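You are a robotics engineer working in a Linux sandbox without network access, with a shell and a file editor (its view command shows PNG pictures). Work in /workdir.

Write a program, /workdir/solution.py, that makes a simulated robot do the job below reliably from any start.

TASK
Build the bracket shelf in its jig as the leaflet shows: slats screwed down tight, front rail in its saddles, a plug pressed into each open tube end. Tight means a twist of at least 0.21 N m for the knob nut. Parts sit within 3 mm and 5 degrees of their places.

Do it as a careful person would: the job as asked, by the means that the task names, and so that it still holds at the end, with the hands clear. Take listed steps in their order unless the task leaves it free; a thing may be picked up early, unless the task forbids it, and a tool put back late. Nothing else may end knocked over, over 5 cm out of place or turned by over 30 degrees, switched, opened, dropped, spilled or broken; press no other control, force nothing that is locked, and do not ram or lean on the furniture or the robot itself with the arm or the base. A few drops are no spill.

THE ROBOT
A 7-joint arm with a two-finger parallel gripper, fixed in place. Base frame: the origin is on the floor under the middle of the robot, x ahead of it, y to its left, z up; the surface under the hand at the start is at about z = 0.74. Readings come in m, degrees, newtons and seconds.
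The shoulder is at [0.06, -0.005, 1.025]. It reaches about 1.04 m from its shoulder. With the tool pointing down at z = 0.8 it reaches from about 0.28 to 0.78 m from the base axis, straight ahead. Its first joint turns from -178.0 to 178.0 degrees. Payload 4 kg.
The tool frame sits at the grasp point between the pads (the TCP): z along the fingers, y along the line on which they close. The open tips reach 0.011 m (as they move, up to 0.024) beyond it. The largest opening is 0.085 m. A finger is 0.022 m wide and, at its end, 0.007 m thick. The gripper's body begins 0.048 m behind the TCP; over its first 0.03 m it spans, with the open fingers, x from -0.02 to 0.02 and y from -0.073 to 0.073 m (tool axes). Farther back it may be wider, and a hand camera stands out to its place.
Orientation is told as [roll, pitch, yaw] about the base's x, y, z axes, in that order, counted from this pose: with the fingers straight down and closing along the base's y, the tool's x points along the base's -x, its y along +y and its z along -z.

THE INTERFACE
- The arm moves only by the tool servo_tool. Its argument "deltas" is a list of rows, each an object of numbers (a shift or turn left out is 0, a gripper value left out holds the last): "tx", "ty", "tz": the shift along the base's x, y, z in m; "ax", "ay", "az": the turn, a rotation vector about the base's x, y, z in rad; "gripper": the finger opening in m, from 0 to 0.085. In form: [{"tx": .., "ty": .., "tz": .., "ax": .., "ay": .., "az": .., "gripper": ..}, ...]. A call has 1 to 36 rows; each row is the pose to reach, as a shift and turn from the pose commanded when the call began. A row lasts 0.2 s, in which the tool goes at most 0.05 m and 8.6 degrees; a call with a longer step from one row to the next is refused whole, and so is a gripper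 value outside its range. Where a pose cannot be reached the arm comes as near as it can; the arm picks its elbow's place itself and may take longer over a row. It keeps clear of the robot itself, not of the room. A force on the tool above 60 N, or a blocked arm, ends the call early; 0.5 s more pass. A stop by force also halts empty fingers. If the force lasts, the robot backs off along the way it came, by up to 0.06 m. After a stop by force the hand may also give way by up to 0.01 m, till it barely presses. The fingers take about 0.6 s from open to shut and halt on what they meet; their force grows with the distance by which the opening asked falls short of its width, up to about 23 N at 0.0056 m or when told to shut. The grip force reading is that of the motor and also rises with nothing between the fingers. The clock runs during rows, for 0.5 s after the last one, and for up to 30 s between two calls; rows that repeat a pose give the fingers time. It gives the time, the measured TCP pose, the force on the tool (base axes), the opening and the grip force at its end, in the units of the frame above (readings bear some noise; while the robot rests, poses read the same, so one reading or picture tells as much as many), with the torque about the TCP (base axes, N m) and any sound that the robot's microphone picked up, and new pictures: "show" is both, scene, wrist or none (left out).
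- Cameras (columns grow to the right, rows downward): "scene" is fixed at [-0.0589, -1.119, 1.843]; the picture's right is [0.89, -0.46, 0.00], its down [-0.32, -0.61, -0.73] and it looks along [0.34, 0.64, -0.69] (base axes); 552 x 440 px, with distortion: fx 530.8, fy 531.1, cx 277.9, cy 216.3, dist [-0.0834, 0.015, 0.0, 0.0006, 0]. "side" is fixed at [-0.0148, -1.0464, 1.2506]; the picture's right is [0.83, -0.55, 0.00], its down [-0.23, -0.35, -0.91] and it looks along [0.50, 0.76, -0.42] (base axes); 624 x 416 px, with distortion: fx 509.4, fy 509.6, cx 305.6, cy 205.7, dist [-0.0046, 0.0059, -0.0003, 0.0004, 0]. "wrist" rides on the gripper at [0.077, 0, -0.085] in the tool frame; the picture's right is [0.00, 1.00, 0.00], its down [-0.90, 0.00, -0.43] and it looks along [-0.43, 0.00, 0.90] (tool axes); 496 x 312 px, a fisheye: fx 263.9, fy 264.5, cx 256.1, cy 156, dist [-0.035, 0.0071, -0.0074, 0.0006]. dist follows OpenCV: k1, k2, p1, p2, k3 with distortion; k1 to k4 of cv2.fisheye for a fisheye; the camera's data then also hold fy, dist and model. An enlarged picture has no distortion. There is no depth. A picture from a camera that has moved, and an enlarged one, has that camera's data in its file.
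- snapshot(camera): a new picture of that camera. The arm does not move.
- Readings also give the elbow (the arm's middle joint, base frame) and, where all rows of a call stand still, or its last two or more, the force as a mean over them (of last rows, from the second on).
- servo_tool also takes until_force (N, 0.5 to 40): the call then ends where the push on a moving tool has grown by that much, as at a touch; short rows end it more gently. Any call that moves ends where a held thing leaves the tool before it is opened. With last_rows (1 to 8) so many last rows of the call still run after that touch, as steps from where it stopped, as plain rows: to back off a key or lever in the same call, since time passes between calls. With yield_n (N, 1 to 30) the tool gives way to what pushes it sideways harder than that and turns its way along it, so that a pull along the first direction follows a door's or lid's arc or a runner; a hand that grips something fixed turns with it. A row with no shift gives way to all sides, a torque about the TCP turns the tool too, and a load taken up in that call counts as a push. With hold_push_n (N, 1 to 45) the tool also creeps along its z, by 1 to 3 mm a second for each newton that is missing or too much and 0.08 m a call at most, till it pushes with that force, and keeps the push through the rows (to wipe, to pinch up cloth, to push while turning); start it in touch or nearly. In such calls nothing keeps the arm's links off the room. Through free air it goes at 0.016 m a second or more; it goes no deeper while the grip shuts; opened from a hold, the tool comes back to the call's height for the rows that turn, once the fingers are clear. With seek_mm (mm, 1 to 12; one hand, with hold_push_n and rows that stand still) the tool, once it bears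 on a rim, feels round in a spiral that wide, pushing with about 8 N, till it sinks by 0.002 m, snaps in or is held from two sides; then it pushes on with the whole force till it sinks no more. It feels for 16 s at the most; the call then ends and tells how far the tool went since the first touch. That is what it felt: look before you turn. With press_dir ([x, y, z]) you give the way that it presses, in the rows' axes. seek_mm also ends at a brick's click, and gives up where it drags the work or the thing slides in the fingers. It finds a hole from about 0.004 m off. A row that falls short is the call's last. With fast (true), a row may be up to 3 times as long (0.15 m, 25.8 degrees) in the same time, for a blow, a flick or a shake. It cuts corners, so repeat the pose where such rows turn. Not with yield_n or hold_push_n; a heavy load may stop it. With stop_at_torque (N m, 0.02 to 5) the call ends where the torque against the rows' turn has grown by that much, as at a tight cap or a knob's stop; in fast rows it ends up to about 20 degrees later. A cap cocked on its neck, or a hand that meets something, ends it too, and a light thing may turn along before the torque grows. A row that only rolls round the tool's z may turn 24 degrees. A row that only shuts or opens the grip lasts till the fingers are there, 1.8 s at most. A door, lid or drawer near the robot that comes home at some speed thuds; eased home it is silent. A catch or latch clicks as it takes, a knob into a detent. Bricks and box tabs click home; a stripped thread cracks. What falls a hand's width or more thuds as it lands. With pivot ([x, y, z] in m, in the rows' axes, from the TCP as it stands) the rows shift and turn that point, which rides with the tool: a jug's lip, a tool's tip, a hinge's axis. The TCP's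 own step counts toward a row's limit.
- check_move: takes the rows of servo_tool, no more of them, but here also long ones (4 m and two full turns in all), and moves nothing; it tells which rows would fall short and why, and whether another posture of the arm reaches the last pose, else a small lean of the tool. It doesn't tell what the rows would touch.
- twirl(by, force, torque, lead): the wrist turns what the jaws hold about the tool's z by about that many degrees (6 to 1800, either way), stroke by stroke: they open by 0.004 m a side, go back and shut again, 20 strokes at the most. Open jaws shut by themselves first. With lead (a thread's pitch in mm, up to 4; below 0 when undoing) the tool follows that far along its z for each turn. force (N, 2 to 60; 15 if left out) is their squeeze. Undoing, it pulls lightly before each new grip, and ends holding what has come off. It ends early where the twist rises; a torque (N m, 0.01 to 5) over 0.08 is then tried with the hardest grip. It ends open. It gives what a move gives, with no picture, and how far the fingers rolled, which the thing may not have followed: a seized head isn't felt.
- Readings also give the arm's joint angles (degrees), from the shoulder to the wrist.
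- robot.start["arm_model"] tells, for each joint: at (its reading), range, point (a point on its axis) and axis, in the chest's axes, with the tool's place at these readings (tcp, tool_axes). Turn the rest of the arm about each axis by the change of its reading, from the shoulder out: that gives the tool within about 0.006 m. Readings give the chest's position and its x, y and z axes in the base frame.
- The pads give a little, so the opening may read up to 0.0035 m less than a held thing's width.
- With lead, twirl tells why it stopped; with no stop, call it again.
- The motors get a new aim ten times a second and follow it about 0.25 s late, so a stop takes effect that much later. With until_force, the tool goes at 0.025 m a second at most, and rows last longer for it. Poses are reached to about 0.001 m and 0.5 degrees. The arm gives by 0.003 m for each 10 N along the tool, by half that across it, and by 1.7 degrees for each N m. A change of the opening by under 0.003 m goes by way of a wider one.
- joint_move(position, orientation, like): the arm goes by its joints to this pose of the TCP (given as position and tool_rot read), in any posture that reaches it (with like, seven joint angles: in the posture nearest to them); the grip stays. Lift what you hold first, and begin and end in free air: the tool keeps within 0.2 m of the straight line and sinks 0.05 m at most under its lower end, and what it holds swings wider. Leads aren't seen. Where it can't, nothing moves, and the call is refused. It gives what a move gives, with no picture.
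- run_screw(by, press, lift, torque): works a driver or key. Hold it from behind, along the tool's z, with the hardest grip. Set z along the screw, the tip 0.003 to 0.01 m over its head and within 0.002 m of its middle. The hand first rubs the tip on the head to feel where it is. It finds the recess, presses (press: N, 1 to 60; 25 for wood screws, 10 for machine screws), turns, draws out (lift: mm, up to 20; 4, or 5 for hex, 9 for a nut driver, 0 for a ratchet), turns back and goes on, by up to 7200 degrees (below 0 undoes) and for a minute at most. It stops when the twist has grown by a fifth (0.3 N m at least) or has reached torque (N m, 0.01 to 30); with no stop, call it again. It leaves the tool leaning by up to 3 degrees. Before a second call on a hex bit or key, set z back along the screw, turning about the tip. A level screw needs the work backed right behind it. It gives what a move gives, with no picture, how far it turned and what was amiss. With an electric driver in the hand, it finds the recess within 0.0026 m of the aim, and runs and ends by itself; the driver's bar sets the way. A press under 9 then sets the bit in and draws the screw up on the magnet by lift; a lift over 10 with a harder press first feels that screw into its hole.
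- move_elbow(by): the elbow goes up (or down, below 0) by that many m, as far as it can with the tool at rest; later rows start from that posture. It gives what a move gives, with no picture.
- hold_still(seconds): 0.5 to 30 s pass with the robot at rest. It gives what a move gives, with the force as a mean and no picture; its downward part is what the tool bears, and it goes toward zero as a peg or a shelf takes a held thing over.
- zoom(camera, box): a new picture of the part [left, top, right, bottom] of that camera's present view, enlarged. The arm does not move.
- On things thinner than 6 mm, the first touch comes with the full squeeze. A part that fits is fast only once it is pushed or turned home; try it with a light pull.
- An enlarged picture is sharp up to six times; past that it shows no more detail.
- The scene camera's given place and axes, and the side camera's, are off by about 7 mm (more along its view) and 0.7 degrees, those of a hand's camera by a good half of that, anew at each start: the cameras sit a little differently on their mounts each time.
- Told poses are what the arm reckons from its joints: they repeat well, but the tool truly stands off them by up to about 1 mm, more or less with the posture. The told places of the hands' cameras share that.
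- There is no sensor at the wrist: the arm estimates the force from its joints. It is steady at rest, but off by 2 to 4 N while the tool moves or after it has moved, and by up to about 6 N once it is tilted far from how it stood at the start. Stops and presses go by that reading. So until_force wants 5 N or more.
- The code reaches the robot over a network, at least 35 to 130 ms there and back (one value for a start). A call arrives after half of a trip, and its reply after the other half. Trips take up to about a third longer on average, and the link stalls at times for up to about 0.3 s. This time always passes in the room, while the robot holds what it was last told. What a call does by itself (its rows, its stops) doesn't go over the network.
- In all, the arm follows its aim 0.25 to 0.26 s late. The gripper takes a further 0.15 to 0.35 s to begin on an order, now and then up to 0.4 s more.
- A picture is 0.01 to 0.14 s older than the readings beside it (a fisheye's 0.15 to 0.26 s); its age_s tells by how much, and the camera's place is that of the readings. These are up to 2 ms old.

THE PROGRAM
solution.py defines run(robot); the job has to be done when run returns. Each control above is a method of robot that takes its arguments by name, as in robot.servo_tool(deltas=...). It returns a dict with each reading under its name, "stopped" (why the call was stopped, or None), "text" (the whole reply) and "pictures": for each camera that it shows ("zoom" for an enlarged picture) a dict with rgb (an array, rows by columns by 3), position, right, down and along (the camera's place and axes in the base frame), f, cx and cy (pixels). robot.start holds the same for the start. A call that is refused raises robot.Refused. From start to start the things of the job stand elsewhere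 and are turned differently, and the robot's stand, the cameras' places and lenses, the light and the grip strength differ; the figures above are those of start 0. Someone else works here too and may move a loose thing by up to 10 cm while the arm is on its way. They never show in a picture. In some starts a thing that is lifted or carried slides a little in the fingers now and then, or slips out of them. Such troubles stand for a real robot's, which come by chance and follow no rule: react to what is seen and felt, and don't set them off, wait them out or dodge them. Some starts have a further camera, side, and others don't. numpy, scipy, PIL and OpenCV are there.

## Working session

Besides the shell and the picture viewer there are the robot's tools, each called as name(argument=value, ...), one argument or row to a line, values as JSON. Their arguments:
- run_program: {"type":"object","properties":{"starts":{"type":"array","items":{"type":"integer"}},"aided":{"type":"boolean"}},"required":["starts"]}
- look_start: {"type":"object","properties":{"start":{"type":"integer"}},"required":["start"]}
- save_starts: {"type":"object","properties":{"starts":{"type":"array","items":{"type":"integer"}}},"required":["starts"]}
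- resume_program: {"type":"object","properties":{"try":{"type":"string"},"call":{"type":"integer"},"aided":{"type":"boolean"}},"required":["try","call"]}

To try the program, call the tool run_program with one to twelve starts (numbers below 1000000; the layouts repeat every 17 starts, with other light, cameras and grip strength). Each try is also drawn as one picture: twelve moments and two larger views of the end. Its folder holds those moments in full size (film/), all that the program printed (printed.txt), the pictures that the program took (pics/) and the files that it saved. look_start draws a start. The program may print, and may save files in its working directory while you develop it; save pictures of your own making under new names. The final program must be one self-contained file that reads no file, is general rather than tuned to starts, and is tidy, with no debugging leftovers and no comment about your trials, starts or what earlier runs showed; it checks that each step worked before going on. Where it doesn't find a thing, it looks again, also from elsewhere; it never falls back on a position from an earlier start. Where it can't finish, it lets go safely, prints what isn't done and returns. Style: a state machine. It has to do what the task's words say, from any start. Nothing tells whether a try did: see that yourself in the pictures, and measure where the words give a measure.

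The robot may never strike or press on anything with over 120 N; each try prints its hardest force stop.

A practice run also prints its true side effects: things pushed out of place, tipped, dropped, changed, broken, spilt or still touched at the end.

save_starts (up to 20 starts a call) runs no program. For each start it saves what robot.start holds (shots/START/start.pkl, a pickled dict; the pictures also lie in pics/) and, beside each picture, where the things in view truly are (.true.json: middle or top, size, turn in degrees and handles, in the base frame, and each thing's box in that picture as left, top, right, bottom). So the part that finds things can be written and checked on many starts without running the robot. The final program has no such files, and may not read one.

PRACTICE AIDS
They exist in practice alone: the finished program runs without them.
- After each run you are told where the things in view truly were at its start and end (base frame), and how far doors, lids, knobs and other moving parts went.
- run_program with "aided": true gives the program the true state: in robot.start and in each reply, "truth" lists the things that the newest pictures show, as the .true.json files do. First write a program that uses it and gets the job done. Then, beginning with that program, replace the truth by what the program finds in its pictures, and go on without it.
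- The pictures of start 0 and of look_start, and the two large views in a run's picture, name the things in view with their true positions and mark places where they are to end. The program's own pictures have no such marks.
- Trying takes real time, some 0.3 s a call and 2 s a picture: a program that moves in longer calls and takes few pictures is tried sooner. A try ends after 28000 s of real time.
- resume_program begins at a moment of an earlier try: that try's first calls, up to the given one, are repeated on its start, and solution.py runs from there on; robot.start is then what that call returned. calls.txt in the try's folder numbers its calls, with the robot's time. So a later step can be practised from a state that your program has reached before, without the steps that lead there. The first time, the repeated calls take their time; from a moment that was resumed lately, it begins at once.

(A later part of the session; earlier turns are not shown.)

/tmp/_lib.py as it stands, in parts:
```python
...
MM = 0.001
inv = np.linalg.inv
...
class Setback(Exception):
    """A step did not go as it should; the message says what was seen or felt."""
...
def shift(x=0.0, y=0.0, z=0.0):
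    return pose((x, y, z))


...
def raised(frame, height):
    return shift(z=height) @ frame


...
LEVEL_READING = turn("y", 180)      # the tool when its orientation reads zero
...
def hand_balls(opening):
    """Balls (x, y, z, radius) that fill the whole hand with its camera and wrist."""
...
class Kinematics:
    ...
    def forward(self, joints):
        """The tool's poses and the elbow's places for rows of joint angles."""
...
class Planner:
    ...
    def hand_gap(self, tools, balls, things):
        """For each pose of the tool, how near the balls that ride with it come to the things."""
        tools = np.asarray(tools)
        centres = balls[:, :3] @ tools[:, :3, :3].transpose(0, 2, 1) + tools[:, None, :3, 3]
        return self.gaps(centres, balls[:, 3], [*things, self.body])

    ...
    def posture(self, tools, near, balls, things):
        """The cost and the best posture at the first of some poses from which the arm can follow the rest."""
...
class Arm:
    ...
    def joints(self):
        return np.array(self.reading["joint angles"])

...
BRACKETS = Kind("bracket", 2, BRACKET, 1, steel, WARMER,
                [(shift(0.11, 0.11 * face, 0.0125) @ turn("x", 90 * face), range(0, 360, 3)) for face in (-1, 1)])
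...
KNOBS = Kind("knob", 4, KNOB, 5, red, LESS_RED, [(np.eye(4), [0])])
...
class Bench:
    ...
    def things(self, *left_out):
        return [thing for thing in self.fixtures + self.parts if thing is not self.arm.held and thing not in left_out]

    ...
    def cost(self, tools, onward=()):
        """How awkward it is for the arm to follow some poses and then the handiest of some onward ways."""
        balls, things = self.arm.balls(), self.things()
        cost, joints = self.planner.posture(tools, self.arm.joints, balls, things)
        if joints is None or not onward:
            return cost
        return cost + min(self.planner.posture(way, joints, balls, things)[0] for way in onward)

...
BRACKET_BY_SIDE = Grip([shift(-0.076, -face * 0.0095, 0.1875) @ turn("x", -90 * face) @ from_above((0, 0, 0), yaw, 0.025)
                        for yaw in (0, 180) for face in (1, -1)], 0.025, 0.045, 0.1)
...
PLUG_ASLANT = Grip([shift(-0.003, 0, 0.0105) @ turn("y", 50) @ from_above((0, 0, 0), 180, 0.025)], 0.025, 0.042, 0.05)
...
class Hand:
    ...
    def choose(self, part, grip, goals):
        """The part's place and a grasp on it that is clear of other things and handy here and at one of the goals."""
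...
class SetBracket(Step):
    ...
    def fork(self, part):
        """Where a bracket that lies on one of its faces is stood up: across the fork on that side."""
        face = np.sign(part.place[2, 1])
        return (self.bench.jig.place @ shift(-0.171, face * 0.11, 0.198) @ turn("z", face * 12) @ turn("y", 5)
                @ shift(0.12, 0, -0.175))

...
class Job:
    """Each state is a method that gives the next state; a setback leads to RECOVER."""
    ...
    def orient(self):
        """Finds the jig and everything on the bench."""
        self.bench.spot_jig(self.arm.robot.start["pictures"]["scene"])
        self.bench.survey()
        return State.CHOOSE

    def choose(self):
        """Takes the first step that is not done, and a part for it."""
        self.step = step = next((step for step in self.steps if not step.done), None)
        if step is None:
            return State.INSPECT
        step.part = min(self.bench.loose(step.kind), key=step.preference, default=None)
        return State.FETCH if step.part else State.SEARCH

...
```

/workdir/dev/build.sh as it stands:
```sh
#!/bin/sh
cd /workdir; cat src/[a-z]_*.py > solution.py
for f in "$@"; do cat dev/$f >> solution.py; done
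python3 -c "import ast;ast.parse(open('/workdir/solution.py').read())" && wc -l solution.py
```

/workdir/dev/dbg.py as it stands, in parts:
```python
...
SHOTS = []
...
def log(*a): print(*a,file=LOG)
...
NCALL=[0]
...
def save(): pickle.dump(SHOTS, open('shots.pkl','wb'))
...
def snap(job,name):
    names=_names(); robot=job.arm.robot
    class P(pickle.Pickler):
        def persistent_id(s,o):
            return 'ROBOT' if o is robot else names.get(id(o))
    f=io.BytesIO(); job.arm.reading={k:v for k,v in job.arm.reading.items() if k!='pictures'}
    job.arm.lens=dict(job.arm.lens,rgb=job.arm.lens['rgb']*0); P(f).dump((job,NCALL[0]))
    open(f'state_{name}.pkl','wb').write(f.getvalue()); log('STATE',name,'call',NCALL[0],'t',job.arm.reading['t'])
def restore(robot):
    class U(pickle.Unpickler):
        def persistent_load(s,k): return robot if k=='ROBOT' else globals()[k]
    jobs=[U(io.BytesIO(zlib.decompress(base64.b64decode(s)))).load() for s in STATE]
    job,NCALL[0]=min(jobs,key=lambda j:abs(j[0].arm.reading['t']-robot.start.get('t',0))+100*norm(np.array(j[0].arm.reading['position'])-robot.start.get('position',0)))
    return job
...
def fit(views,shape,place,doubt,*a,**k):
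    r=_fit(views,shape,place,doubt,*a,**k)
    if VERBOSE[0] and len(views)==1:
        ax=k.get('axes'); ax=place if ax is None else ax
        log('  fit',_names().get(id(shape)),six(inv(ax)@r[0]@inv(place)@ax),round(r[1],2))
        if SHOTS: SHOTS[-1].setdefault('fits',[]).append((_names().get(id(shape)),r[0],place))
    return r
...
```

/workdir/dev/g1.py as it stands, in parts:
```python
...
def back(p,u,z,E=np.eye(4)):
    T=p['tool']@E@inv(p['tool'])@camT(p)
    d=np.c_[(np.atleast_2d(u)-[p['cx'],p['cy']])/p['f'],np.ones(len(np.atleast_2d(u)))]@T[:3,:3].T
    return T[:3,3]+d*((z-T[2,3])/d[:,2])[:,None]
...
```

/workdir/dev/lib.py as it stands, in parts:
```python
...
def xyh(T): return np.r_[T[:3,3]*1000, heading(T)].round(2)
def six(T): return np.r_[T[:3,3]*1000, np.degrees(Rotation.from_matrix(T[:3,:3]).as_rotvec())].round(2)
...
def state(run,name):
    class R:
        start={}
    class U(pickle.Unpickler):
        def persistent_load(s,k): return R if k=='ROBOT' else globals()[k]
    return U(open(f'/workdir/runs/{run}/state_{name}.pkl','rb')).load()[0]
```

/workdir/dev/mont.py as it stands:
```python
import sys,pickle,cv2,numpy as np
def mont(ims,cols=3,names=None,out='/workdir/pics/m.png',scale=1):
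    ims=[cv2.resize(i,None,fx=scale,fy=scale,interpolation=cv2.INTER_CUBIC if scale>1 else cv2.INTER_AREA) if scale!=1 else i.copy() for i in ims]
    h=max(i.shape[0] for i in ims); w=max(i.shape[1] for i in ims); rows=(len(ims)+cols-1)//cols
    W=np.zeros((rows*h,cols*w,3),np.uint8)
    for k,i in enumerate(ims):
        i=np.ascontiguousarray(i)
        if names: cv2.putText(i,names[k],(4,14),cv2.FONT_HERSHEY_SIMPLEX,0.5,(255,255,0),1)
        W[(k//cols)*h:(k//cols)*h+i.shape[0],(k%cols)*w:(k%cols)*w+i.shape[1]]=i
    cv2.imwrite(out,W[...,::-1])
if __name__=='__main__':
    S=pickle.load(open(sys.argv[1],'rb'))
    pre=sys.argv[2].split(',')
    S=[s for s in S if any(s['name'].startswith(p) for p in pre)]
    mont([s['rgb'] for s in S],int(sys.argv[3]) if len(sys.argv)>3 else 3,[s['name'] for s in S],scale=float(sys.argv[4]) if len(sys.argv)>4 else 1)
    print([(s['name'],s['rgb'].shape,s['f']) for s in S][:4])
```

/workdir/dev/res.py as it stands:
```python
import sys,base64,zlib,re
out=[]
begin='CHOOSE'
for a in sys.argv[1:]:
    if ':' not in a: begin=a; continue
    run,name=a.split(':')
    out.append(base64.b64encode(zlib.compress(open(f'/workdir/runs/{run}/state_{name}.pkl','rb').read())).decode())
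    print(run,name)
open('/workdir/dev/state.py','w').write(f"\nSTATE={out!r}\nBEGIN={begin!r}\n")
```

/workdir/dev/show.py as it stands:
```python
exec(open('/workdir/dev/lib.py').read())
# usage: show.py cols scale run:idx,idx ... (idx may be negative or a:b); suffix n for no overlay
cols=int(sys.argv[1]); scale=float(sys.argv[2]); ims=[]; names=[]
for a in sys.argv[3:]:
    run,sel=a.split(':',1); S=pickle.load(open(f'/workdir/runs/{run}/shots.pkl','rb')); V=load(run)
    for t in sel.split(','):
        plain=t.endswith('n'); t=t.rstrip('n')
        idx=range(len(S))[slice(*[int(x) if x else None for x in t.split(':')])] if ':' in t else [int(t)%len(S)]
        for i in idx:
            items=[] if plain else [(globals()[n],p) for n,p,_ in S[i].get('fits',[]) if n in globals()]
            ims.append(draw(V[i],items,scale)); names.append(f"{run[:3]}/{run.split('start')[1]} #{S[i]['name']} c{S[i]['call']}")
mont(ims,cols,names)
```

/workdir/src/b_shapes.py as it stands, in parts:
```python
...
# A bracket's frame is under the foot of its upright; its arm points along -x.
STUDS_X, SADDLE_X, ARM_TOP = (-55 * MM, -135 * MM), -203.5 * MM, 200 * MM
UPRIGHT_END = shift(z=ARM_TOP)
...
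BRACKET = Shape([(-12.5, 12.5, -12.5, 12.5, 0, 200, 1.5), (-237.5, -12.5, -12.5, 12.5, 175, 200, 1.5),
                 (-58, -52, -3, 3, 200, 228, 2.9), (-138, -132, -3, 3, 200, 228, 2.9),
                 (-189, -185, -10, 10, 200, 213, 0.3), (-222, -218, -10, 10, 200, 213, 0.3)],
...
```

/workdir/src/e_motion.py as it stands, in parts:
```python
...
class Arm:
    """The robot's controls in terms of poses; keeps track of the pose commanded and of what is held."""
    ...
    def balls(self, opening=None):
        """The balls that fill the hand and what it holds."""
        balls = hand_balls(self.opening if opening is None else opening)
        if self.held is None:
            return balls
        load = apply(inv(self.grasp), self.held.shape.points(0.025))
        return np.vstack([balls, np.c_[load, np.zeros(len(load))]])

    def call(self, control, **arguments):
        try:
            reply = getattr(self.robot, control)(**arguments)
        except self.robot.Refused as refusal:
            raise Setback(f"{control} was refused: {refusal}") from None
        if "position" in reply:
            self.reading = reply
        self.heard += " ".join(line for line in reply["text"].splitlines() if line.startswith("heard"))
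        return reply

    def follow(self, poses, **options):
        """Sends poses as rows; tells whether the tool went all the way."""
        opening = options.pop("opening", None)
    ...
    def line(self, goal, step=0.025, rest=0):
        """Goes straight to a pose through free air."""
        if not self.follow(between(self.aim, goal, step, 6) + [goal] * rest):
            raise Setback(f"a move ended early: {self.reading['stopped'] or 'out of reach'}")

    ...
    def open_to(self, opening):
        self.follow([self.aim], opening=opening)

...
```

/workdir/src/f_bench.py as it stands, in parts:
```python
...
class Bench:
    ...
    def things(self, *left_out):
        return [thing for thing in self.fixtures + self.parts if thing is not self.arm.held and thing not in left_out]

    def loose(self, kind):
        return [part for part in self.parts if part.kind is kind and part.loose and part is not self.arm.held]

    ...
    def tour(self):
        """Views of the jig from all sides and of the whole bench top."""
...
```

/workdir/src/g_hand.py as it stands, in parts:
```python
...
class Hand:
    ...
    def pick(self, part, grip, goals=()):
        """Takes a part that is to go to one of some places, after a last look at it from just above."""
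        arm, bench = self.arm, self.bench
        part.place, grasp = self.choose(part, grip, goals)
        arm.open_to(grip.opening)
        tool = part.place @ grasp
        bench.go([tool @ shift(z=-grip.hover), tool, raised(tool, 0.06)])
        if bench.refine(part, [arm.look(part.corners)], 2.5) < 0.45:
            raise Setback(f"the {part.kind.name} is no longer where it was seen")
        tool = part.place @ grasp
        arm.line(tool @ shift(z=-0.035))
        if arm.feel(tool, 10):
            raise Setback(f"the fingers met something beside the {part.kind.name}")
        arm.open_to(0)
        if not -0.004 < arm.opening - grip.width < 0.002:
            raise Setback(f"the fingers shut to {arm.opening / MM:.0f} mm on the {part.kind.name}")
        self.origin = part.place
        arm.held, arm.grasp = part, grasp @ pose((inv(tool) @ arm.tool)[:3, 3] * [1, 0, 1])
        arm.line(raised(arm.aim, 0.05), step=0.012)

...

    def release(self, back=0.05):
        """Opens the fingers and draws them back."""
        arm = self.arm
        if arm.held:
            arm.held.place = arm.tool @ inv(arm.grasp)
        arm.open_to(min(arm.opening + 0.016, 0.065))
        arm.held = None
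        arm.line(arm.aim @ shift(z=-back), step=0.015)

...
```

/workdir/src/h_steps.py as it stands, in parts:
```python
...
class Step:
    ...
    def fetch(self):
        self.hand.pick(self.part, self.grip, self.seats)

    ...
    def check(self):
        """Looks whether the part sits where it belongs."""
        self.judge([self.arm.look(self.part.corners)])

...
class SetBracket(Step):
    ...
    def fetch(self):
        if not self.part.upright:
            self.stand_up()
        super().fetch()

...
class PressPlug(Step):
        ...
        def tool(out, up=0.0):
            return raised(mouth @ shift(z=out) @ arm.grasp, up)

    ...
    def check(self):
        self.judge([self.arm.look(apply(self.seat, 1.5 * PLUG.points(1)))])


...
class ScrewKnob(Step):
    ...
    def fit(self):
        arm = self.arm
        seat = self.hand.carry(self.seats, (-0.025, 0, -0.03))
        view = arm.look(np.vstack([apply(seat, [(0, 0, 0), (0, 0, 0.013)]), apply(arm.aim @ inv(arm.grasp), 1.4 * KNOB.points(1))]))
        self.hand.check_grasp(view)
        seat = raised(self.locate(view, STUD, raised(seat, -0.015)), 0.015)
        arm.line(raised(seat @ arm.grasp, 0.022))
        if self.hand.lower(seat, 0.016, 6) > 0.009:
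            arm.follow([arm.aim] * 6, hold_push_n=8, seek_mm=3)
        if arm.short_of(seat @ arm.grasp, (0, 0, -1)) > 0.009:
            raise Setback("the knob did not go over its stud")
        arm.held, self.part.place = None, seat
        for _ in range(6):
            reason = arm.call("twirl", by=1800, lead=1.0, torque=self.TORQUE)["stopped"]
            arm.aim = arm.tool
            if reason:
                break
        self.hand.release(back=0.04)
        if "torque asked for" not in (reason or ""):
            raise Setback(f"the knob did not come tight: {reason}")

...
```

```bash
cd /workdir; cp -r src old/src_2; python3 - <<'E'
def sub(p,*pairs):
    s=open(p).read()
    for a,b in pairs:
        assert s.count(a)==1,(p,a,s.count(a)); s=s.replace(a,b)
    open(p,'w').write(s)
sub('src/b_shapes.py',("(-55 * MM, -135 * MM)","(-55 * MM, -138 * MM)"),("(-138, -132, -3, 3","(-141, -135, -3, 3"))
sub('src/e_motion.py',("""        self.heard += " ".join(line for line in reply["text"].splitlines() if line.startswith("heard"))
""","""        self.heard += " ".join(line for line in reply["text"].splitlines() if line.startswith("heard"))
        if self.held and (self.opening < 0.008 or "left the tool" in (reply.get("stopped") or "")):
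            name, self.held, self.aim = self.held.kind.name, None, self.tool
            raise Setback(f"the {name} slipped out of the fingers")
"""))
sub('src/f_bench.py',("if thing is not self.arm.held and thing not in left_out]","if thing not in left_out]"),(" and part.loose and part is not self.arm.held]"," and part.loose]"))
sub('src/g_hand.py',("""        self.origin = part.place
""","""        self.origin = part.place
        bench.parts.remove(part)
"""),("""    def release(self, back=0.05):
        \"\"\"Opens the fingers and draws them back.\"\"\"
        arm = self.arm
        if arm.held:
            arm.held.place = arm.tool @ inv(arm.grasp)
        arm.open_to(min(arm.opening + 0.016, 0.065))
        arm.held = None
""","""    def hand_over(self):
        \"\"\"Counts the held part as lying where it now is.\"\"\"
        arm = self.arm
        if arm.held:
            arm.held.place = arm.tool @ inv(arm.grasp)
            self.bench.parts.append(arm.held)
            arm.held = None

    def release(self, back=0.05):
        \"\"\"Opens the fingers and draws them back.\"\"\"
        arm = self.arm
        self.hand_over()
        arm.open_to(min(arm.opening + 0.016, 0.065))
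"""))
sub('src/h_steps.py',("        arm.held, self.part.place = None, seat\n","        self.hand.hand_over()\n        self.part.place = seat\n"))
E
cat > dev/drop.py <<'E'

# practice only: let go of a part at a random point of its carry
RNG=np.random.default_rng(int(time.time()*1e3)%100000)
DROP=[0]
_travel=Arm.travel
def _t(self,goal,joints,things):
    if not (self.held and DROP[0]): return _travel(self,goal,joints,things)
    DROP[0]-=1
    if DROP[0]: return _travel(self,goal,joints,things)
    route=self.planner.route(self.joints,joints,self.balls(),things)
    if route is None: raise Setback('no way')
    path=np.vstack([np.linspace(a,b,int(np.abs(b-a).max())+2) for a,b in zip([self.joints,*route],route)])
    i=int(RNG.uniform(0.03,1)*len(path)); q=path[i]; tool=self.planner.kinematics.forward(q)[0][0]
    _travel(self,tool,q,things)
    print('DROP',self.held.kind.name,'at',(tool[:3,3]*1000).round(),'share',round(i/len(path),2))
    held=self.held; self.held=None
    self.open_to(0.085); self.open_to(0); self.held=held
    self.follow([self.aim])
Arm.travel=_t
E
cat > dev/y1.py <<'E'

def run(robot):
    job=Job(robot); b=job.bench
    try:
        job.orient()
        S={s.name:s for s in job.steps}
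        def do(name,drop=0):
            s=S[name]; log('==',name); DROP[0]=drop
            try:
                s.part=min(b.loose(s.kind),key=s.preference)
                s.fetch(); s.fit(); s.check(); s.done=True; s.part.loose=False
            except Setback as e:
                print(name,':',e,NCALL[0])
                if job.arm.held: job.hand.release()
                if 'reached' in str(e): s.part.loose=False
            snap(job,f'c{NCALL[0]}')
        for n in ('left bracket','right bracket','back slat','front slat','front rail',"plug in the rail's left end","plug in the rail's right end"): do(n)
        for n in ('plug in the left upright','plug in the right upright','plug in the left upright','plug in the right upright'): do(n,1)
        for n in ('back left knob nut','back right knob nut','front left knob nut'): do(n,1)
        job.arm.open_to(0.085); log('TOUR',len(SHOTS)); b.tour(); snap(job,'end')
    finally: save()
E
dev/build.sh dbg.py drop.py y1.py
```

```text
1592 solution.py
```

run_program(
  starts=[6,7,8,10],
)

```text
start 6: the program ran to its end; ended at 454 s after 308 calls; force stops 0; side effects: none; picture: runs/037_start6/film.png
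truly, at the start (base frame, m): shelf bracket middle [0.432, -0.376, 0.752], turned 179.0 degrees; shelf bracket middle [0.398, -0.476, 0.752], turned 60.0 degrees; pine slat middle [0.398, 0.178, 0.747], turned 0.0 degrees; pine slat middle [0.458, 0.277, 0.747], turned -3.0 degrees; front rail middle [0.447, 0.343, 0.752], turned 1.0 degrees; knob nut middle [0.378, -0.401, 0.75], turned -78.0 degrees; knob nut middle [0.452, -0.369, 0.75], turned -59.0 degrees; knob nut middle [0.389, -0.492, 0.75], turned -62.0 degrees; knob nut middle [0.243, -0.296, 0.75], turned 139.0 degrees; tube plug middle [0.338, 0.476, 0.758], turned -90.0 degrees; tube plug middle [0.338, 0.42, 0.758], turned -90.0 degrees; tube plug middle [0.398, 0.476, 0.758], turned -90.0 degrees; tube plug middle [0.398, 0.42, 0.758], turned -90.0 degrees; tube plug middle [0.458, 0.476, 0.758], turned -90.0 degrees; tube plug middle [0.458, 0.42, 0.758], turned -90.0 degrees
truly, at the end (base frame, m): shelf bracket middle [0.405, 0.058, 0.866], turned -90.0 degrees; shelf bracket middle [0.405, -0.162, 0.866], turned -90.0 degrees; pine slat middle [0.402, 0.177, 0.747], turned -6.0 degrees; pine slat middle [0.38, -0.052, 0.959], turned -90.0 degrees; front rail middle [0.313, -0.055, 0.972], turned -91.0 degrees; knob nut middle [0.628, 0.122, 0.75], turned 98.0 degrees; knob nut middle [0.824, 0.244, 0.753], turned 25.0 degrees; knob nut middle [0.389, -0.492, 0.75], turned -62.0 degrees; knob nut middle [0.258, -0.214, 0.75], turned 151.0 degrees; tube plug middle [0.665, 0.093, 0.752], turned -146.0 degrees; tube plug middle [0.248, 0.136, 0.752], turned 135.0 degrees; tube plug middle [0.534, 0.231, 0.752], turned -140.0 degrees; tube plug middle [0.797, 0.036, 0.752], turned 35.0 degrees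; tube plug middle [0.458, 0.476, 0.758], turned -90.0 degrees; tube plug middle [0.723, 0.037, 0.752], turned -45.0 degrees
back slat : the slat slipped out of the fingers 121
front rail : the rail did not go down between its saddles 157
plug in the rail's left end : the place for the plug is not where it should be 187
plug in the rail's right end : the plug is no longer where it was seen 193
DROP plug at [ 494.   58. 1034.] share 0.93
plug in the left upright : the plug slipped out of the fingers 204
DROP plug at [561. 157. 996.] share 0.54
plug in the right upright : the plug slipped out of the fingers 215
DROP plug at [520. 238. 945.] share 0.59
plug in the left upright : the plug slipped out of the fingers 226
DROP plug at [ 582.   56. 1004.] share 0.64
plug in the right upright : the plug slipped out of the fingers 237
DROP knob at [ 268. -322.  909.] share 0.14
back left knob nut : the knob slipped out of the fingers 250
DROP knob at [ 466. -153. 1077.] share 0.73
back right knob nut : the knob slipped out of the fingers 261
front left knob nut : the knob slipped out of the fingers 270

start 7: the program ran to its end; ended at 425 s after 265 calls; force stops 0; side effects: shelf knob1 on the floor; picture: runs/037_start7/film.png
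truly, at the start (base frame, m): shelf bracket middle [0.104, -0.647, 0.752], turned 133.0 degrees; shelf bracket middle [0.057, -0.71, 0.752], turned -48.0 degrees; pine slat middle [0.468, -0.244, 0.747], turned 139.0 degrees; pine slat middle [0.533, -0.177, 0.747], turned -40.0 degrees; front rail middle [0.64, -0.174, 0.752], turned -45.0 degrees; knob nut middle [0.06, -0.455, 0.75], turned -70.0 degrees; knob nut middle [0.128, -0.372, 0.75], turned 69.0 degrees; knob nut middle [0.056, -0.641, 0.75], turned -108.0 degrees; knob nut middle [0.079, -0.706, 0.75], turned -160.0 degrees; tube plug middle [0.646, 0.027, 0.758], turned -135.0 degrees; tube plug middle [0.607, -0.013, 0.758], turned -135.0 degrees; tube plug middle [0.689, -0.016, 0.758], turned -135.0 degrees; tube plug middle [0.649, -0.055, 0.758], turned -135.0 degrees; tube plug middle [0.731, -0.058, 0.758], turned -135.0 degrees; tube plug middle [0.692, -0.098, 0.758], turned -135.0 degrees
truly, at the end (base frame, m): shelf bracket middle [0.399, -0.316, 0.866], turned -135.0 degrees; shelf bracket middle [0.057, -0.71, 0.752], turned -48.0 degrees; pine slat middle [0.387, -0.477, 0.932], turned 45.0 degrees; pine slat middle [0.533, -0.177, 0.747], turned -40.0 degrees; front rail middle [0.26, -0.323, 0.866], turned -135.0 degrees; knob nut middle [0.136, -0.533, 0.752], turned -98.0 degrees; knob nut middle [-0.129, -0.228, 0.01], turned -81.0 degrees; knob nut middle [0.056, -0.641, 0.75], turned -108.0 degrees; knob nut middle [0.079, -0.706, 0.75], turned -160.0 degrees; tube plug middle [0.623, -0.136, 0.752], turned -177.0 degrees; tube plug middle [0.402, -0.237, 0.752], turned -59.0 degrees; tube plug middle [0.652, -0.065, 0.772], turned 44.0 degrees; tube plug middle [0.575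, -0.756, 0.755], turned -173.0 degrees; tube plug middle [0.731, -0.058, 0.758], turned -135.0 degrees; tube plug middle [1.018, -0.311, 0.752], turned -132.0 degrees
right bracket : the bracket cannot be reached 68
back slat : the place for the slat is not where it should be 85
front slat : the slat is no longer where it was seen 91
front rail : the rail is not seen at its place 114
plug in the rail's left end : the place for the plug is not where it should be 147
plug in the rail's right end : the plug is no longer where it was seen 153
DROP plug at [ 622. -138.  964.] share 0.44
plug in the left upright : the plug slipped out of the fingers 165
DROP plug at [ 527. -503. 1051.] share 0.51
plug in the right upright : the plug slipped out of the fingers 177
DROP plug at [690. -32. 847.] share 0.03
plug in the left upright : the plug slipped out of the fingers 188
DROP plug at [ 659. -267. 1064.] share 0.35
plug in the right upright : the plug slipped out of the fingers 199
back left knob nut : there is no free way for the arm 200
DROP knob at [  -9. -453.  843.] share 0.36
back right knob nut : the knob slipped out of the fingers 216
DROP knob at [ 159. -542.  993.] share 0.44
front left knob nut : the knob slipped out of the fingers 229

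start 8: the program ran to its end; ended at 312 s after 208 calls; force stops 0; side effects: none; picture: runs/037_start8/film.png
truly, at the start (base frame, m): shelf bracket middle [0.072, -0.633, 0.752], turned 129.0 degrees; shelf bracket middle [-0.03, -0.667, 0.752], turned 20.0 degrees; pine slat middle [0.42, -0.208, 0.747], turned -39.0 degrees; pine slat middle [0.506, -0.155, 0.747], turned -47.0 degrees; front rail middle [0.529, -0.079, 0.752], turned 135.0 degrees; knob nut middle [0.001, -0.514, 0.75], turned -148.0 degrees; knob nut middle [0.172, -0.285, 0.75], turned -92.0 degrees; knob nut middle [0.082, -0.418, 0.75], turned 78.0 degrees; knob nut middle [0.285, -0.599, 0.75], turned -82.0 degrees; tube plug middle [0.611, 0.062, 0.758], turned -135.0 degrees; tube plug middle [0.571, 0.023, 0.758], turned -135.0 degrees; tube plug middle [0.653, 0.02, 0.758], turned -135.0 degrees; tube plug middle [0.614, -0.02, 0.758], turned -135.0 degrees; tube plug middle [0.696, -0.023, 0.758], turned -135.0 degrees; tube plug middle [0.656, -0.062, 0.758], turned -135.0 degrees
truly, at the end (base frame, m): shelf bracket middle [0.363, -0.281, 0.866], turned -135.0 degrees; shelf bracket middle [-0.03, -0.667, 0.752], turned 20.0 degrees; pine slat middle [0.355, -0.439, 0.933], turned -135.0 degrees; pine slat middle [0.506, -0.155, 0.747], turned -47.0 degrees; front rail middle [0.18, -0.222, 0.752], turned 30.0 degrees; knob nut middle [0.001, -0.514, 0.75], turned -148.0 degrees; knob nut middle [0.201, -0.266, 0.753], turned -110.0 degrees; knob nut middle [-0.02, -0.433, 0.75], turned -117.0 degrees; knob nut middle [0.285, -0.599, 0.75], turned -82.0 degrees; tube plug middle [0.296, -0.675, 0.752], turned 48.0 degrees; tube plug middle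 [0.843, -0.299, 0.752], turned 177.0 degrees; tube plug middle [0.905, -0.206, 0.752], turned -164.0 degrees; tube plug middle [0.315, -0.118, 0.752], turned 16.0 degrees; tube plug middle [0.696, -0.023, 0.758], turned -135.0 degrees; tube plug middle [0.656, -0.062, 0.758], turned -135.0 degrees
right bracket : the bracket cannot be reached 69
back slat : the place for the slat is not where it should be 86
front slat : the slat is no longer where it was seen 92
front rail : the rail is not seen at its place 115
plug in the rail's left end : joint_move was refused: it found no way there; nothing moved 116
plug in the rail's right end : joint_move was refused: it found no way there; nothing moved 117
DROP plug at [ 513. -235. 1109.] share 0.71
plug in the left upright : the plug slipped out of the fingers 128
DROP plug at [ 477. -481. 1083.] share 0.71
plug in the right upright : the plug slipped out of the fingers 140
DROP plug at [ 491. -146.  959.] share 0.61
plug in the left upright : the plug slipped out of the fingers 152
DROP plug at [ 625. -229.  957.] share 0.24
plug in the right upright : the plug slipped out of the fingers 163
back left knob nut : the knob cannot be reached 163
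back right knob nut : the knob cannot be reached 163
DROP knob at [  31. -381.  832.] share 0.11
front left knob nut : the knob slipped out of the fingers 176

start 10: the program ran to its end; ended at 451 s after 304 calls; force stops 0; side effects: none; picture: runs/037_start10/film.png
truly, at the start (base frame, m): shelf bracket middle [0.115, -0.593, 0.752], turned 135.0 degrees; shelf bracket middle [0.068, -0.583, 0.752], turned -44.0 degrees; pine slat middle [0.443, -0.16, 0.747], turned -37.0 degrees; pine slat middle [0.57, -0.128, 0.747], turned -41.0 degrees; front rail middle [0.595, -0.05, 0.752], turned -42.0 degrees; knob nut middle [0.262, -0.189, 0.75], turned 20.0 degrees; knob nut middle [0.092, -0.553, 0.75], turned -149.0 degrees; knob nut middle [0.145, -0.299, 0.75], turned 35.0 degrees; knob nut middle [0.129, -0.606, 0.75], turned -151.0 degrees; tube plug middle [0.646, 0.097, 0.758], turned -135.0 degrees; tube plug middle [0.607, 0.058, 0.758], turned -135.0 degrees; tube plug middle [0.689, 0.055, 0.758], turned -135.0 degrees; tube plug middle [0.649, 0.015, 0.758], turned -135.0 degrees; tube plug middle [0.731, 0.013, 0.758], turned -135.0 degrees; tube plug middle [0.692, -0.027, 0.758], turned -135.0 degrees
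truly, at the end (base frame, m): shelf bracket middle [0.398, -0.246, 0.866], turned -135.0 degrees; shelf bracket middle [0.242, -0.401, 0.866], turned -135.0 degrees; pine slat middle [0.361, -0.364, 0.959], turned -135.0 degrees; pine slat middle [0.302, -0.306, 0.959], turned -135.0 degrees; front rail middle [0.254, -0.26, 0.972], turned -136.0 degrees; knob nut middle [0.262, -0.189, 0.75], turned 20.0 degrees; knob nut middle [0.173, -0.553, 0.75], turned -39.0 degrees; knob nut middle [0.145, -0.299, 0.75], turned 35.0 degrees; knob nut middle [0.129, -0.606, 0.75], turned -151.0 degrees; tube plug middle [0.653, -0.604, 0.752], turned -124.0 degrees; tube plug middle [0.351, -0.142, 0.752], turned 43.0 degrees; tube plug middle [0.689, 0.039, 0.772], turned -139.0 degrees; tube plug middle [0.688, -0.621, 0.752], turned 55.0 degrees; tube plug middle [0.731, 0.013, 0.758], turned -135.0 degrees; tube plug middle [0.198, -0.543, 0.752], turned 42.0 degrees
front rail : the rail did not go down between its saddles 171
plug in the rail's left end : the place for the plug is not where it should be 201
plug in the rail's right end : the plug is no longer where it was seen 207
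DROP plug at [ 458. -343. 1073.] share 0.86
plug in the left upright : the plug slipped out of the fingers 218
DROP plug at [ 495. -379. 1055.] share 0.68
plug in the right upright : the plug slipped out of the fingers 229
DROP plug at [692.  36. 855.] share 0.04
plug in the left upright : the plug slipped out of the fingers 240
DROP plug at [ 305. -499. 1017.] share 0.98
plug in the right upright : the plug slipped out of the fingers 252
back left knob nut : the knob cannot be reached 252
back right knob nut : the knob cannot be reached 252
DROP knob at [  90. -563.  848.] share 0.04
front left knob nut : the knob slipped out of the fingers 264
```

```bash
cd /workdir; g(){ awk -v a="\\\\[$2\\\\]" -v b="\\\\[$3\\\\]" '$0~a{f=1} f{print} $0~b{exit}' runs/$1/log.txt | cut -c1-150; echo; }; g 037_start6 118 121; g 037_start6 267 270;  g 037_start6 147 157; g 037_start10 161 171; grep -B6 -m1 "left the tool" runs/02[59]_*/printed.txt | cut -c1-190 | cut -d/ -f3-; declare -f g > dev/g.sh
```

```text
  [118] servo 2  t=172.8 p=[429.8 177.2 797.5] F=[-0.8 0.5 0.1] w=65.6 
  [119] servo 8 {'until_force': 10} t=175.0 p=[429.6 177.1 762.7] F=[-0.1 0.4 0.4] w=65.6 
  [120] servo 1  t=176.7 p=[429.6 177.1 763.1] F=[-0.2 -0.4 0.5] w=54.8 
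  [121] servo 5  t=178.2 p=[429.7 177.6 813.8] F=[1.1 0.4 -0.8] w=52.0 

  [267] servo 8 {'until_force': 10} t=407.6 p=[377.3 -399.7 772.6] F=[0.6 0.9 -0.4] w=44.4 
  [268] servo 1  t=409.3 p=[377.3 -399.7 772.8] F=[1.0 0.8 -0.3] w=28.4 
  [269] servo 5  t=410.9 p=[376.6 -399.9 823.0] F=[0.2 0.7 -0.2] w=28.4 
  [270] joint   t=413.8 p=[475.8 -133.4 1085.0] F=[2.3 0.0 0.8] w=28.4 

  [147] servo 3  t=212.0 p=[444.7 341.6 805.0] F=[-1.1 0.5 -0.1] w=42.0 
  [148] servo 8 {'until_force': 10} t=214.1 p=[445.0 341.5 769.6] F=[0.5 -0.2 0.6] w=42.0 
  [149] servo 1  t=215.8 p=[444.8 341.2 770.4] F=[1.6 0.0 0.7] w=24.8 
  [150] servo 5  t=217.3 p=[444.3 341.5 820.3] F=[1.2 0.4 -5.0] w=24.8 
  [151] joint   t=220.1 p=[452.1 105.1 1071.0] F=[-0.2 1.6 -4.0] w=24.8 
  [152] joint   t=222.0 p=[314.6 -53.0 1034.5] F=[0.4 1.9 -3.7] w=24.8 
  [153] servo 1  t=222.7 p=[314.4 -52.5 1034.7] F=[-0.8 1.3 -3.6] w=24.8 
  fit RAIL [-0.07  0.09  0.37 -0.   -0.78 -0.  ] 0.78
  fit RAIL [-0.25 -0.2   3.81 -0.02 -1.56 -0.25] 0.87
  fit RAIL [-0.29 -0.18  3.42 -0.01  5.92 -0.26] 0.87
  fit RAIL [-0.28 -0.52  0.96 -0.06 -6.15 -0.58] 0.65
  fit RAIL [-0.01 -0.22 -0.83  0.   -1.42 -0.24] 0.88
  fit RAIL [-0.78 -0.64  1.91  0.02  3.32 -0.69] 0.86
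  fit RAIL [-0.03 -0.22 -0.59 -0.   -9.09 -0.23] 0.88
  [155] servo 4  t=224.3 p=[314.2 -51.7 1006.2] F=[-0.7 0.4 -2.4] w=24.8 
  [156] servo 2  t=225.2 p=[314.9 -52.2 1007.2] F=[0.0 0.8 -3.5] w=24.8 
  [157] servo 6 {'until_force': 8} t=226.8 p=[314.3 -52.3 997.2] F=[-0.7 -0.3 -3.1] w=24.8 stopped in row 5: the force on the tool changed by as much 


printed.txt-  [226] servo 7 {'until_force': 10} t=282.4 p=[428.4 95.8 767.4] F=[-1.3 1.4 0.3] w=64.8 
printed.txt-  [227] servo 2  t=283.4 p=[428.5 95.9 767.7] F=[-0.9 1.8 -0.7] w=64.8 
printed.txt-  [228] servo 2  t=284.4 p=[427.9 94.8 766.7] F=[-1.5 2.1 -0.5] w=64.8 
printed.txt-  [229] servo 2  t=285.3 p=[428.0 94.8 767.8] F=[-2.0 2.0 -1.1] w=64.8 
printed.txt-  [230] servo 1  t=287.0 p=[428.1 95.0 767.9] F=[-1.4 2.5 -0.9] w=54.7 
printed.txt-  [231] servo 5  t=288.6 p=[428.2 95.1 817.5] F=[0.4 0.3 -0.9] w=54.7 
printed.txt:  [232] joint   t=292.3 p=[566.1 222.7 1039.2] F=[-0.2 -0.2 -0.9] w=0.0 stopped: the held thing left the tool; the commanded pose is now the measured one
--
printed.txt-lying [ 29.4  400.98  11.88  30.28 -73.01  37.91] 12.693564794651516
printed.txt-  [322] servo 1  t=404.1 p=[547.7 297.5 803.4] F=[-1.4 2.8 0.8] w=41.9 
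printed.txt-  [323] servo 7 {'until_force': 10} t=406.1 p=[541.6 291.1 767.8] F=[0.7 2.1 1.4] w=41.9 
printed.txt-  [324] servo 1  t=407.8 p=[541.7 291.4 768.2] F=[0.5 2.3 1.0] w=24.8 
printed.txt-  [325] servo 5  t=409.3 p=[542.0 291.7 818.9] F=[-0.6 2.5 0.6] w=24.8 
printed.txt-  [326] joint   t=414.3 p=[492.5 224.3 903.7] F=[0.3 2.6 0.7] w=24.8 
printed.txt:  [327] joint   t=417.2 p=[451.4 190.7 938.1] F=[-1.4 3.1 0.6] w=0.0 heard: thud | stopped: the held thing left the tool; the commanded pose is now the measured o
```

```bash
cd /workdir; cat > dev/t.py <<'E'
exec(open('/workdir/dev/lib.py').read())
for run,st in (('037_start7','c68'),('037_start8','c69')):
    job=state(run,st); b=job.bench; J=b.jig.place; step=job.steps[1]; part=b.loose(BRACKETS)[0]
    print(run,xyh(J),six(inv(J)@part.place),'face',part.place[2,1],[xyh(inv(J)@k.place)[:2] for k in b.loose(KNOBS)])
    grip=BRACKET_BY_SIDE; rest=step.fork(part)
    for g in grip.grasps:
        tool=part.place@g
        if tool[2,2]>0: continue
        way=[tool@shift(z=-x) for x in (0.1,0.06,0.03,0.015,0)]
        print(' gap',b.planner.hand_gap(way,hand_balls(grip.opening),b.things(part,b.top)).round(4),'cost',b.cost([way[0],tool,raised(tool,0.06)]),'onward',b.cost([raised(rest@g,0.05),rest@g]))
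E
python3 dev/t.py; sed -n '/\[11[2-7]\]/p' runs/037_start8/log.txt | cut -c1-200; sed -n 110,120p runs/037_start8/calls.txt | cut -c1-300
```

```text
  [112] joint   t=153.4 p=[207.8 -303.8 1060.7] F=[-2.7 1.1 0.1] w=41.6 
  [113] joint   t=156.4 p=[215.3 -289.6 1095.5] F=[-2.0 1.2 -0.1] w=41.6 
  [114] servo 1  t=157.2 p=[215.4 -288.9 1095.7] F=[-2.5 0.9 -0.2] w=41.6 
  [116] servo 1  t=158.2 p=[215.4 -289.0 1095.6] F=[-2.3 0.8 -0.2] w=41.6 
  [117] servo 1  t=159.6 p=[215.4 -289.0 1095.6] F=[-2.2 0.6 -0.2] w=41.6 
110 148.8 s servo_tool
111 150.1 s servo_tool
112 153.4 s joint_move
113 156.4 s joint_move
114 157.2 s servo_tool
115 157.2 s snapshot
116 158.2 s servo_tool
117 159.6 s servo_tool
118 161.1 s servo_tool
119 165.0 s joint_move
120 165.8 s servo_toolTraceback (most recent call last):
  File "/workdir/dev/t.py", line 3, in <module>
    job=state(run,st); b=job.bench; J=b.jig.place; step=job.steps[1]; part=b.loose(BRACKETS)[0]
                                                                           ~~~~~~~~~~~~~~~~~^^^
IndexError: list index out of range
```

```bash
cd /workdir; sed -i 's/part=b.loose(BRACKETS)\[0\]/part=step.part/' dev/t.py; cat >> dev/t.py <<'E'
job=state('037_start8','c116'); b=job.bench; arm=job.arm; print(arm.joints, six(arm.tool))
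step=job.steps[-2]; part=step.part; pl,g=job.hand.choose(part,PLUG_ASLANT,()); tool=pl@g
c,q=b.planner.posture([tool@shift(z=-0.05),tool,raised(tool,0.06)],arm.joints,arm.balls(),b.things()); print(q)
r=b.planner.route(arm.joints,q,arm.balls(),b.things()); print(np.round(r,1))
for a,e in zip([arm.joints,*r],r):
    line=np.linspace(a,e,12); T,_=b.planner.kinematics.forward(line); print((T[:,:3,3]*1000).round().astype(int).tolist())
E
python3 dev/t.py
```

```text
037_start7 [ 400.89 -473.57  740.44  -45.14] [-189.7  -299.17   12.81   -1.45  126.62 -126.62] face -0.9999952867592312 [array([-125.07, -362.54]), array([-264.89, -120.75]), array([-254.81, -226.81]), array([ -62.86, -392.35])]
 gap [0.1029 0.073  0.0565 0.0526 0.0431] cost inf onward 31.433819979185486
 gap [0.1029 0.073  0.0565 0.0526 0.0431] cost inf onward 48.74433231036947
037_start8 [ 364.13 -438.87  739.58  -45.04] [-239.94 -338.21   12.11   -5.87  124.51 -124.51] face -0.9999981074711919 [array([-214.54, -185.08]), array([-245.63,  -27.85]), array([  57.18, -170.02]), array([-203.51, -310.72])]
 gap [0.1882 0.1686 0.1518 0.145  0.1395] cost inf onward 30.839757385854366
 gap [0.1882 0.1686 0.1518 0.145  0.1395] cost inf onward 43.96093460682239
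[-65.5  -8.4   1.5 107.   -5.9  67.   23.6] [ 215.4  -289.   1095.6   159.42  -66.22   21.64]
[ 74.5235  60.8606  58.0089 121.1214  11.6191   8.9115 -95.5947]
[[-65.5 -24.4   1.5 107.   -5.9  67.   23.6]
 [ 74.5  44.9  58.  121.1  11.6   8.9 -95.6]
 [ 74.5  60.9  58.  121.1  11.6   8.9 -95.6]]
[[216, -289, 1096], [215, -287, 1104], [214, -285, 1113], [213, -283, 1121], [212, -281, 1129], [211, -278, 1137], [210, -276, 1145], [208, -273, 1153], [207, -270, 1161], [205, -267, 1168], [204, -263, 1176], [202, -260, 1184]]
[[202, -260, 1184], [245, -275, 1152], [293, -278, 1115], [343, -268, 1076], [390, -245, 1035], [432, -212, 996], [468, -172, 960], [496, -126, 929], [518, -75, 904], [534, -20, 887], [544, 41, 878], [546, 109, 876]]
[[546, 109, 876], [545, 105, 870], [544, 101, 864], [543, 97, 859], [542, 93, 853], [541, 89, 848], [539, 84, 842], [538, 80, 837], [537, 75, 832], [536, 70, 827], [534, 65, 822], [533, 60, 817]]
```

```bash
cd /workdir; python3 dev/res.py 037_start8:c116; cat > dev/y2.py <<'E'

def run(robot):
    job=restore(robot); arm=job.arm; K=arm.planner.kinematics
    q0=arm.joints.copy()
    def go(q):
        tool=K.forward(q)[0][0]
        angles = Rotation.from_matrix((tool @ LEVEL_READING)[:3, :3]).as_euler("xyz", degrees=True)
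        try:
            r=robot.joint_move(position=tool[:3,3].tolist(),orientation=angles.tolist(),like=list(map(float,q))); print(np.round(q),'ok',r['joint angles'],r['elbow']); return True
        except robot.Refused as e: print(np.round(q),'refused',str(e)[:40]); return False
    for q1 in (-65.5,-30,0,30,60,-100):
        q=q0.copy(); q[0]=q1; q[1]=-5; q[3]=95; go(q)
        for q2 in (-12,-18,-24,-32):
            q[1]=q2; q[3]=100
            if not go(q): break
    p=robot.snapshot(camera='scene')
E
dev/build.sh dbg.py state.py y2.py
```

```text
037_start8 c116
1571 solution.py
```

resume_program(
  try="037_start8",
  call=116,
)

```text
start 8: the program ran to its end; ended at 196 s after 28 calls; force stops 0; side effects: none; picture: runs/038_start8/film.png
truly, at the start (base frame, m): shelf bracket middle [0.072, -0.633, 0.752], turned 129.0 degrees; shelf bracket middle [-0.03, -0.667, 0.752], turned 20.0 degrees; pine slat middle [0.42, -0.208, 0.747], turned -39.0 degrees; pine slat middle [0.506, -0.155, 0.747], turned -47.0 degrees; front rail middle [0.529, -0.079, 0.752], turned 135.0 degrees; knob nut middle [0.001, -0.514, 0.75], turned -148.0 degrees; knob nut middle [0.172, -0.285, 0.75], turned -92.0 degrees; knob nut middle [0.082, -0.418, 0.75], turned 78.0 degrees; knob nut middle [0.285, -0.599, 0.75], turned -82.0 degrees; tube plug middle [0.611, 0.062, 0.758], turned -135.0 degrees; tube plug middle [0.571, 0.023, 0.758], turned -135.0 degrees; tube plug middle [0.653, 0.02, 0.758], turned -135.0 degrees; tube plug middle [0.614, -0.02, 0.758], turned -135.0 degrees; tube plug middle [0.696, -0.023, 0.758], turned -135.0 degrees; tube plug middle [0.656, -0.062, 0.758], turned -135.0 degrees
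truly, at the end (base frame, m): shelf bracket middle [0.363, -0.281, 0.866], turned -135.0 degrees; shelf bracket middle [-0.03, -0.667, 0.752], turned 20.0 degrees; pine slat middle [0.355, -0.439, 0.933], turned -135.0 degrees; pine slat middle [0.506, -0.155, 0.747], turned -47.0 degrees; front rail middle [0.18, -0.222, 0.752], turned 30.0 degrees; knob nut middle [0.001, -0.514, 0.75], turned -148.0 degrees; knob nut middle [0.201, -0.266, 0.753], turned -110.0 degrees; knob nut middle [0.082, -0.418, 0.75], turned 78.0 degrees; knob nut middle [0.285, -0.599, 0.75], turned -82.0 degrees; tube plug middle [0.611, 0.062, 0.758], turned -135.0 degrees; tube plug middle [0.571, 0.023, 0.758], turned -135.0 degrees; tube plug middle [0.653, 0.02, 0.758], turned -135.0 degrees; tube plug middle [0.614, -0.02, 0.758], turned -135.0 degrees; tube plug middle [0.696, -0.023, 0.758], turned -135.0 degrees; tube plug middle [0.656, -0.062, 0.758], turned -135.0 degrees
9, 1.444]
[-30. -12.   2. 100.  -6.  67.  24.] ok [-28.8, -12.1, 2.6, 100.0, -5.8, 67.1, 23.6] [-0.0199, 0.038, 1.4361]
[-30. -18.   2. 100.  -6.  67.  24.] ok [-28.7, -18.1, 2.2, 100.0, -5.3, 67.0, 23.1] [-0.0572, 0.058, 1.425]
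[-30. -24.   2. 100.  -6.  67.  24.] refused it found no way there; nothing moved
[ 0. -5.  2. 95. -6. 67. 24.] ok [-0.8, -5.1, 0.7, 95.2, -5.9, 66.7, 23.5] [0.022, -0.0048, 1.4442]
[  0. -12.   2. 100.  -6.  67.  24.] ok [-1.0, -12.0, 0.6, 99.9, -6.0, 67.1, 23.6] [-0.0281, -0.0038, 1.4358]
[  0. -18.   2. 100.  -6.  67.  24.] ok [-1.0, -17.9, 0.9, 99.9, -6.3, 67.2, 23.9] [-0.069, -0.003, 1.4251]
[  0. -24.   2. 100.  -6.  67.  24.] ok [0.6, -24.0, 1.6, 99.9, -5.4, 67.1, 22.9] [-0.1109, -0.0071, 1.4089]
[  0. -32.   2. 100.  -6.  67.  24.] ok [0.6, -31.9, 1.5, 99.8, -5.3, 67.1, 22.9] [-0.162, -0.0079, 1.382]
[30. -5.  2. 95. -6. 67. 24.] ok [29.4, -4.9, 0.9, 94.9, -5.9, 67.1, 23.7] [0.0309, -0.0219, 1.4441]
[ 30. -12.   2. 100.  -6.  67.  24.] ok [29.0, -12.0, 0.7, 100.0, -6.0, 67.0, 23.8] [-0.0142, -0.0469, 1.4361]
[ 30. -18.   2. 100.  -6.  67.  24.] ok [28.8, -17.9, 1.0, 100.0, -6.6, 67.2, 24.4] [-0.051, -0.0671, 1.4251]
[ 30. -24.   2. 100.  -6.  67.  24.] ok [28.6, -24.0, 0.9, 100.0, -6.6, 67.1, 24.5] [-0.088, -0.0871, 1.4089]
[ 30. -32.   2. 100.  -6.  67.  24.] ok [29.9, -32.0, 1.5, 100.1, -6.1, 66.9, 23.9] [-0.131, -0.116, 1.382]
[60. -5.  2. 95. -6. 67. 24.] ok [58.3, -4.9, -0.3, 94.9, -5.9, 67.1, 23.5] [0.046, -0.033, 1.4439]
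[ 60. -12.   2. 100.  -6.  67.  24.] ok [57.6, -11.9, -0.4, 99.8, -6.3, 67.3, 24.1] [0.0181, -0.076, 1.4361]
[ 60. -18.   2. 100.  -6.  67.  24.] ok [59.6, -18.0, 1.2, 99.9, -6.0, 67.2, 23.7] [-0.001, -0.115, 1.4251]
[ 60. -24.   2. 100.  -6.  67.  24.] ok [59.2, -24.1, 1.1, 100.2, -6.2, 66.8, 24.0] [-0.0231, -0.1509, 1.409]
[ 60. -32.   2. 100.  -6.  67.  24.] ok [58.9, -31.9, 1.1, 99.8, -6.5, 67.4, 24.2] [-0.0501, -0.1928, 1.3819]
[-100.   -5.    2.   95.   -6.   67.   24.] ok [-93.6, -5.0, 7.4, 94.9, -5.4, 67.3, 23.2] [0.057, 0.0359, 1.4439]
[-100.  -12.    2.  100.   -6.   67.   24.] ok [-98.2, -12.2, 3.0, 100.3, -5.5, 66.7, 23.4] [0.0669, 0.089, 1.436]
[-100.  -18.    2.  100.   -6.   67.   24.] ok [-97.6, -18.0, 3.1, 99.9, -5.0, 67.2, 22.9] [0.0719, 0.1288, 1.4249]
[-100.  -24.    2.  100.   -6.   67.   24.] ok [-97.2, -24.1, 2.7, 100.0, -4.4, 67.0, 22.1] [0.0761, 0.171, 1.4089]
[-100.  -32.    2.  100.   -6.   67.   24.] ok [-96.7, -32.1, 2.5, 100.1, -4.0, 66.7, 21.4] [0.0809, 0.2231, 1.3809]
```

```bash
cd /workdir; grep TOUR runs/037*/log.txt; python3 dev/show.py 3 1 037_start7:-9:n
```

```text
runs/037_start10/log.txt:TOUR 38
runs/037_start6/log.txt:TOUR 37
runs/037_start7/log.txt:TOUR 31
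runs/037_start8/log.txt:TOUR 26
```

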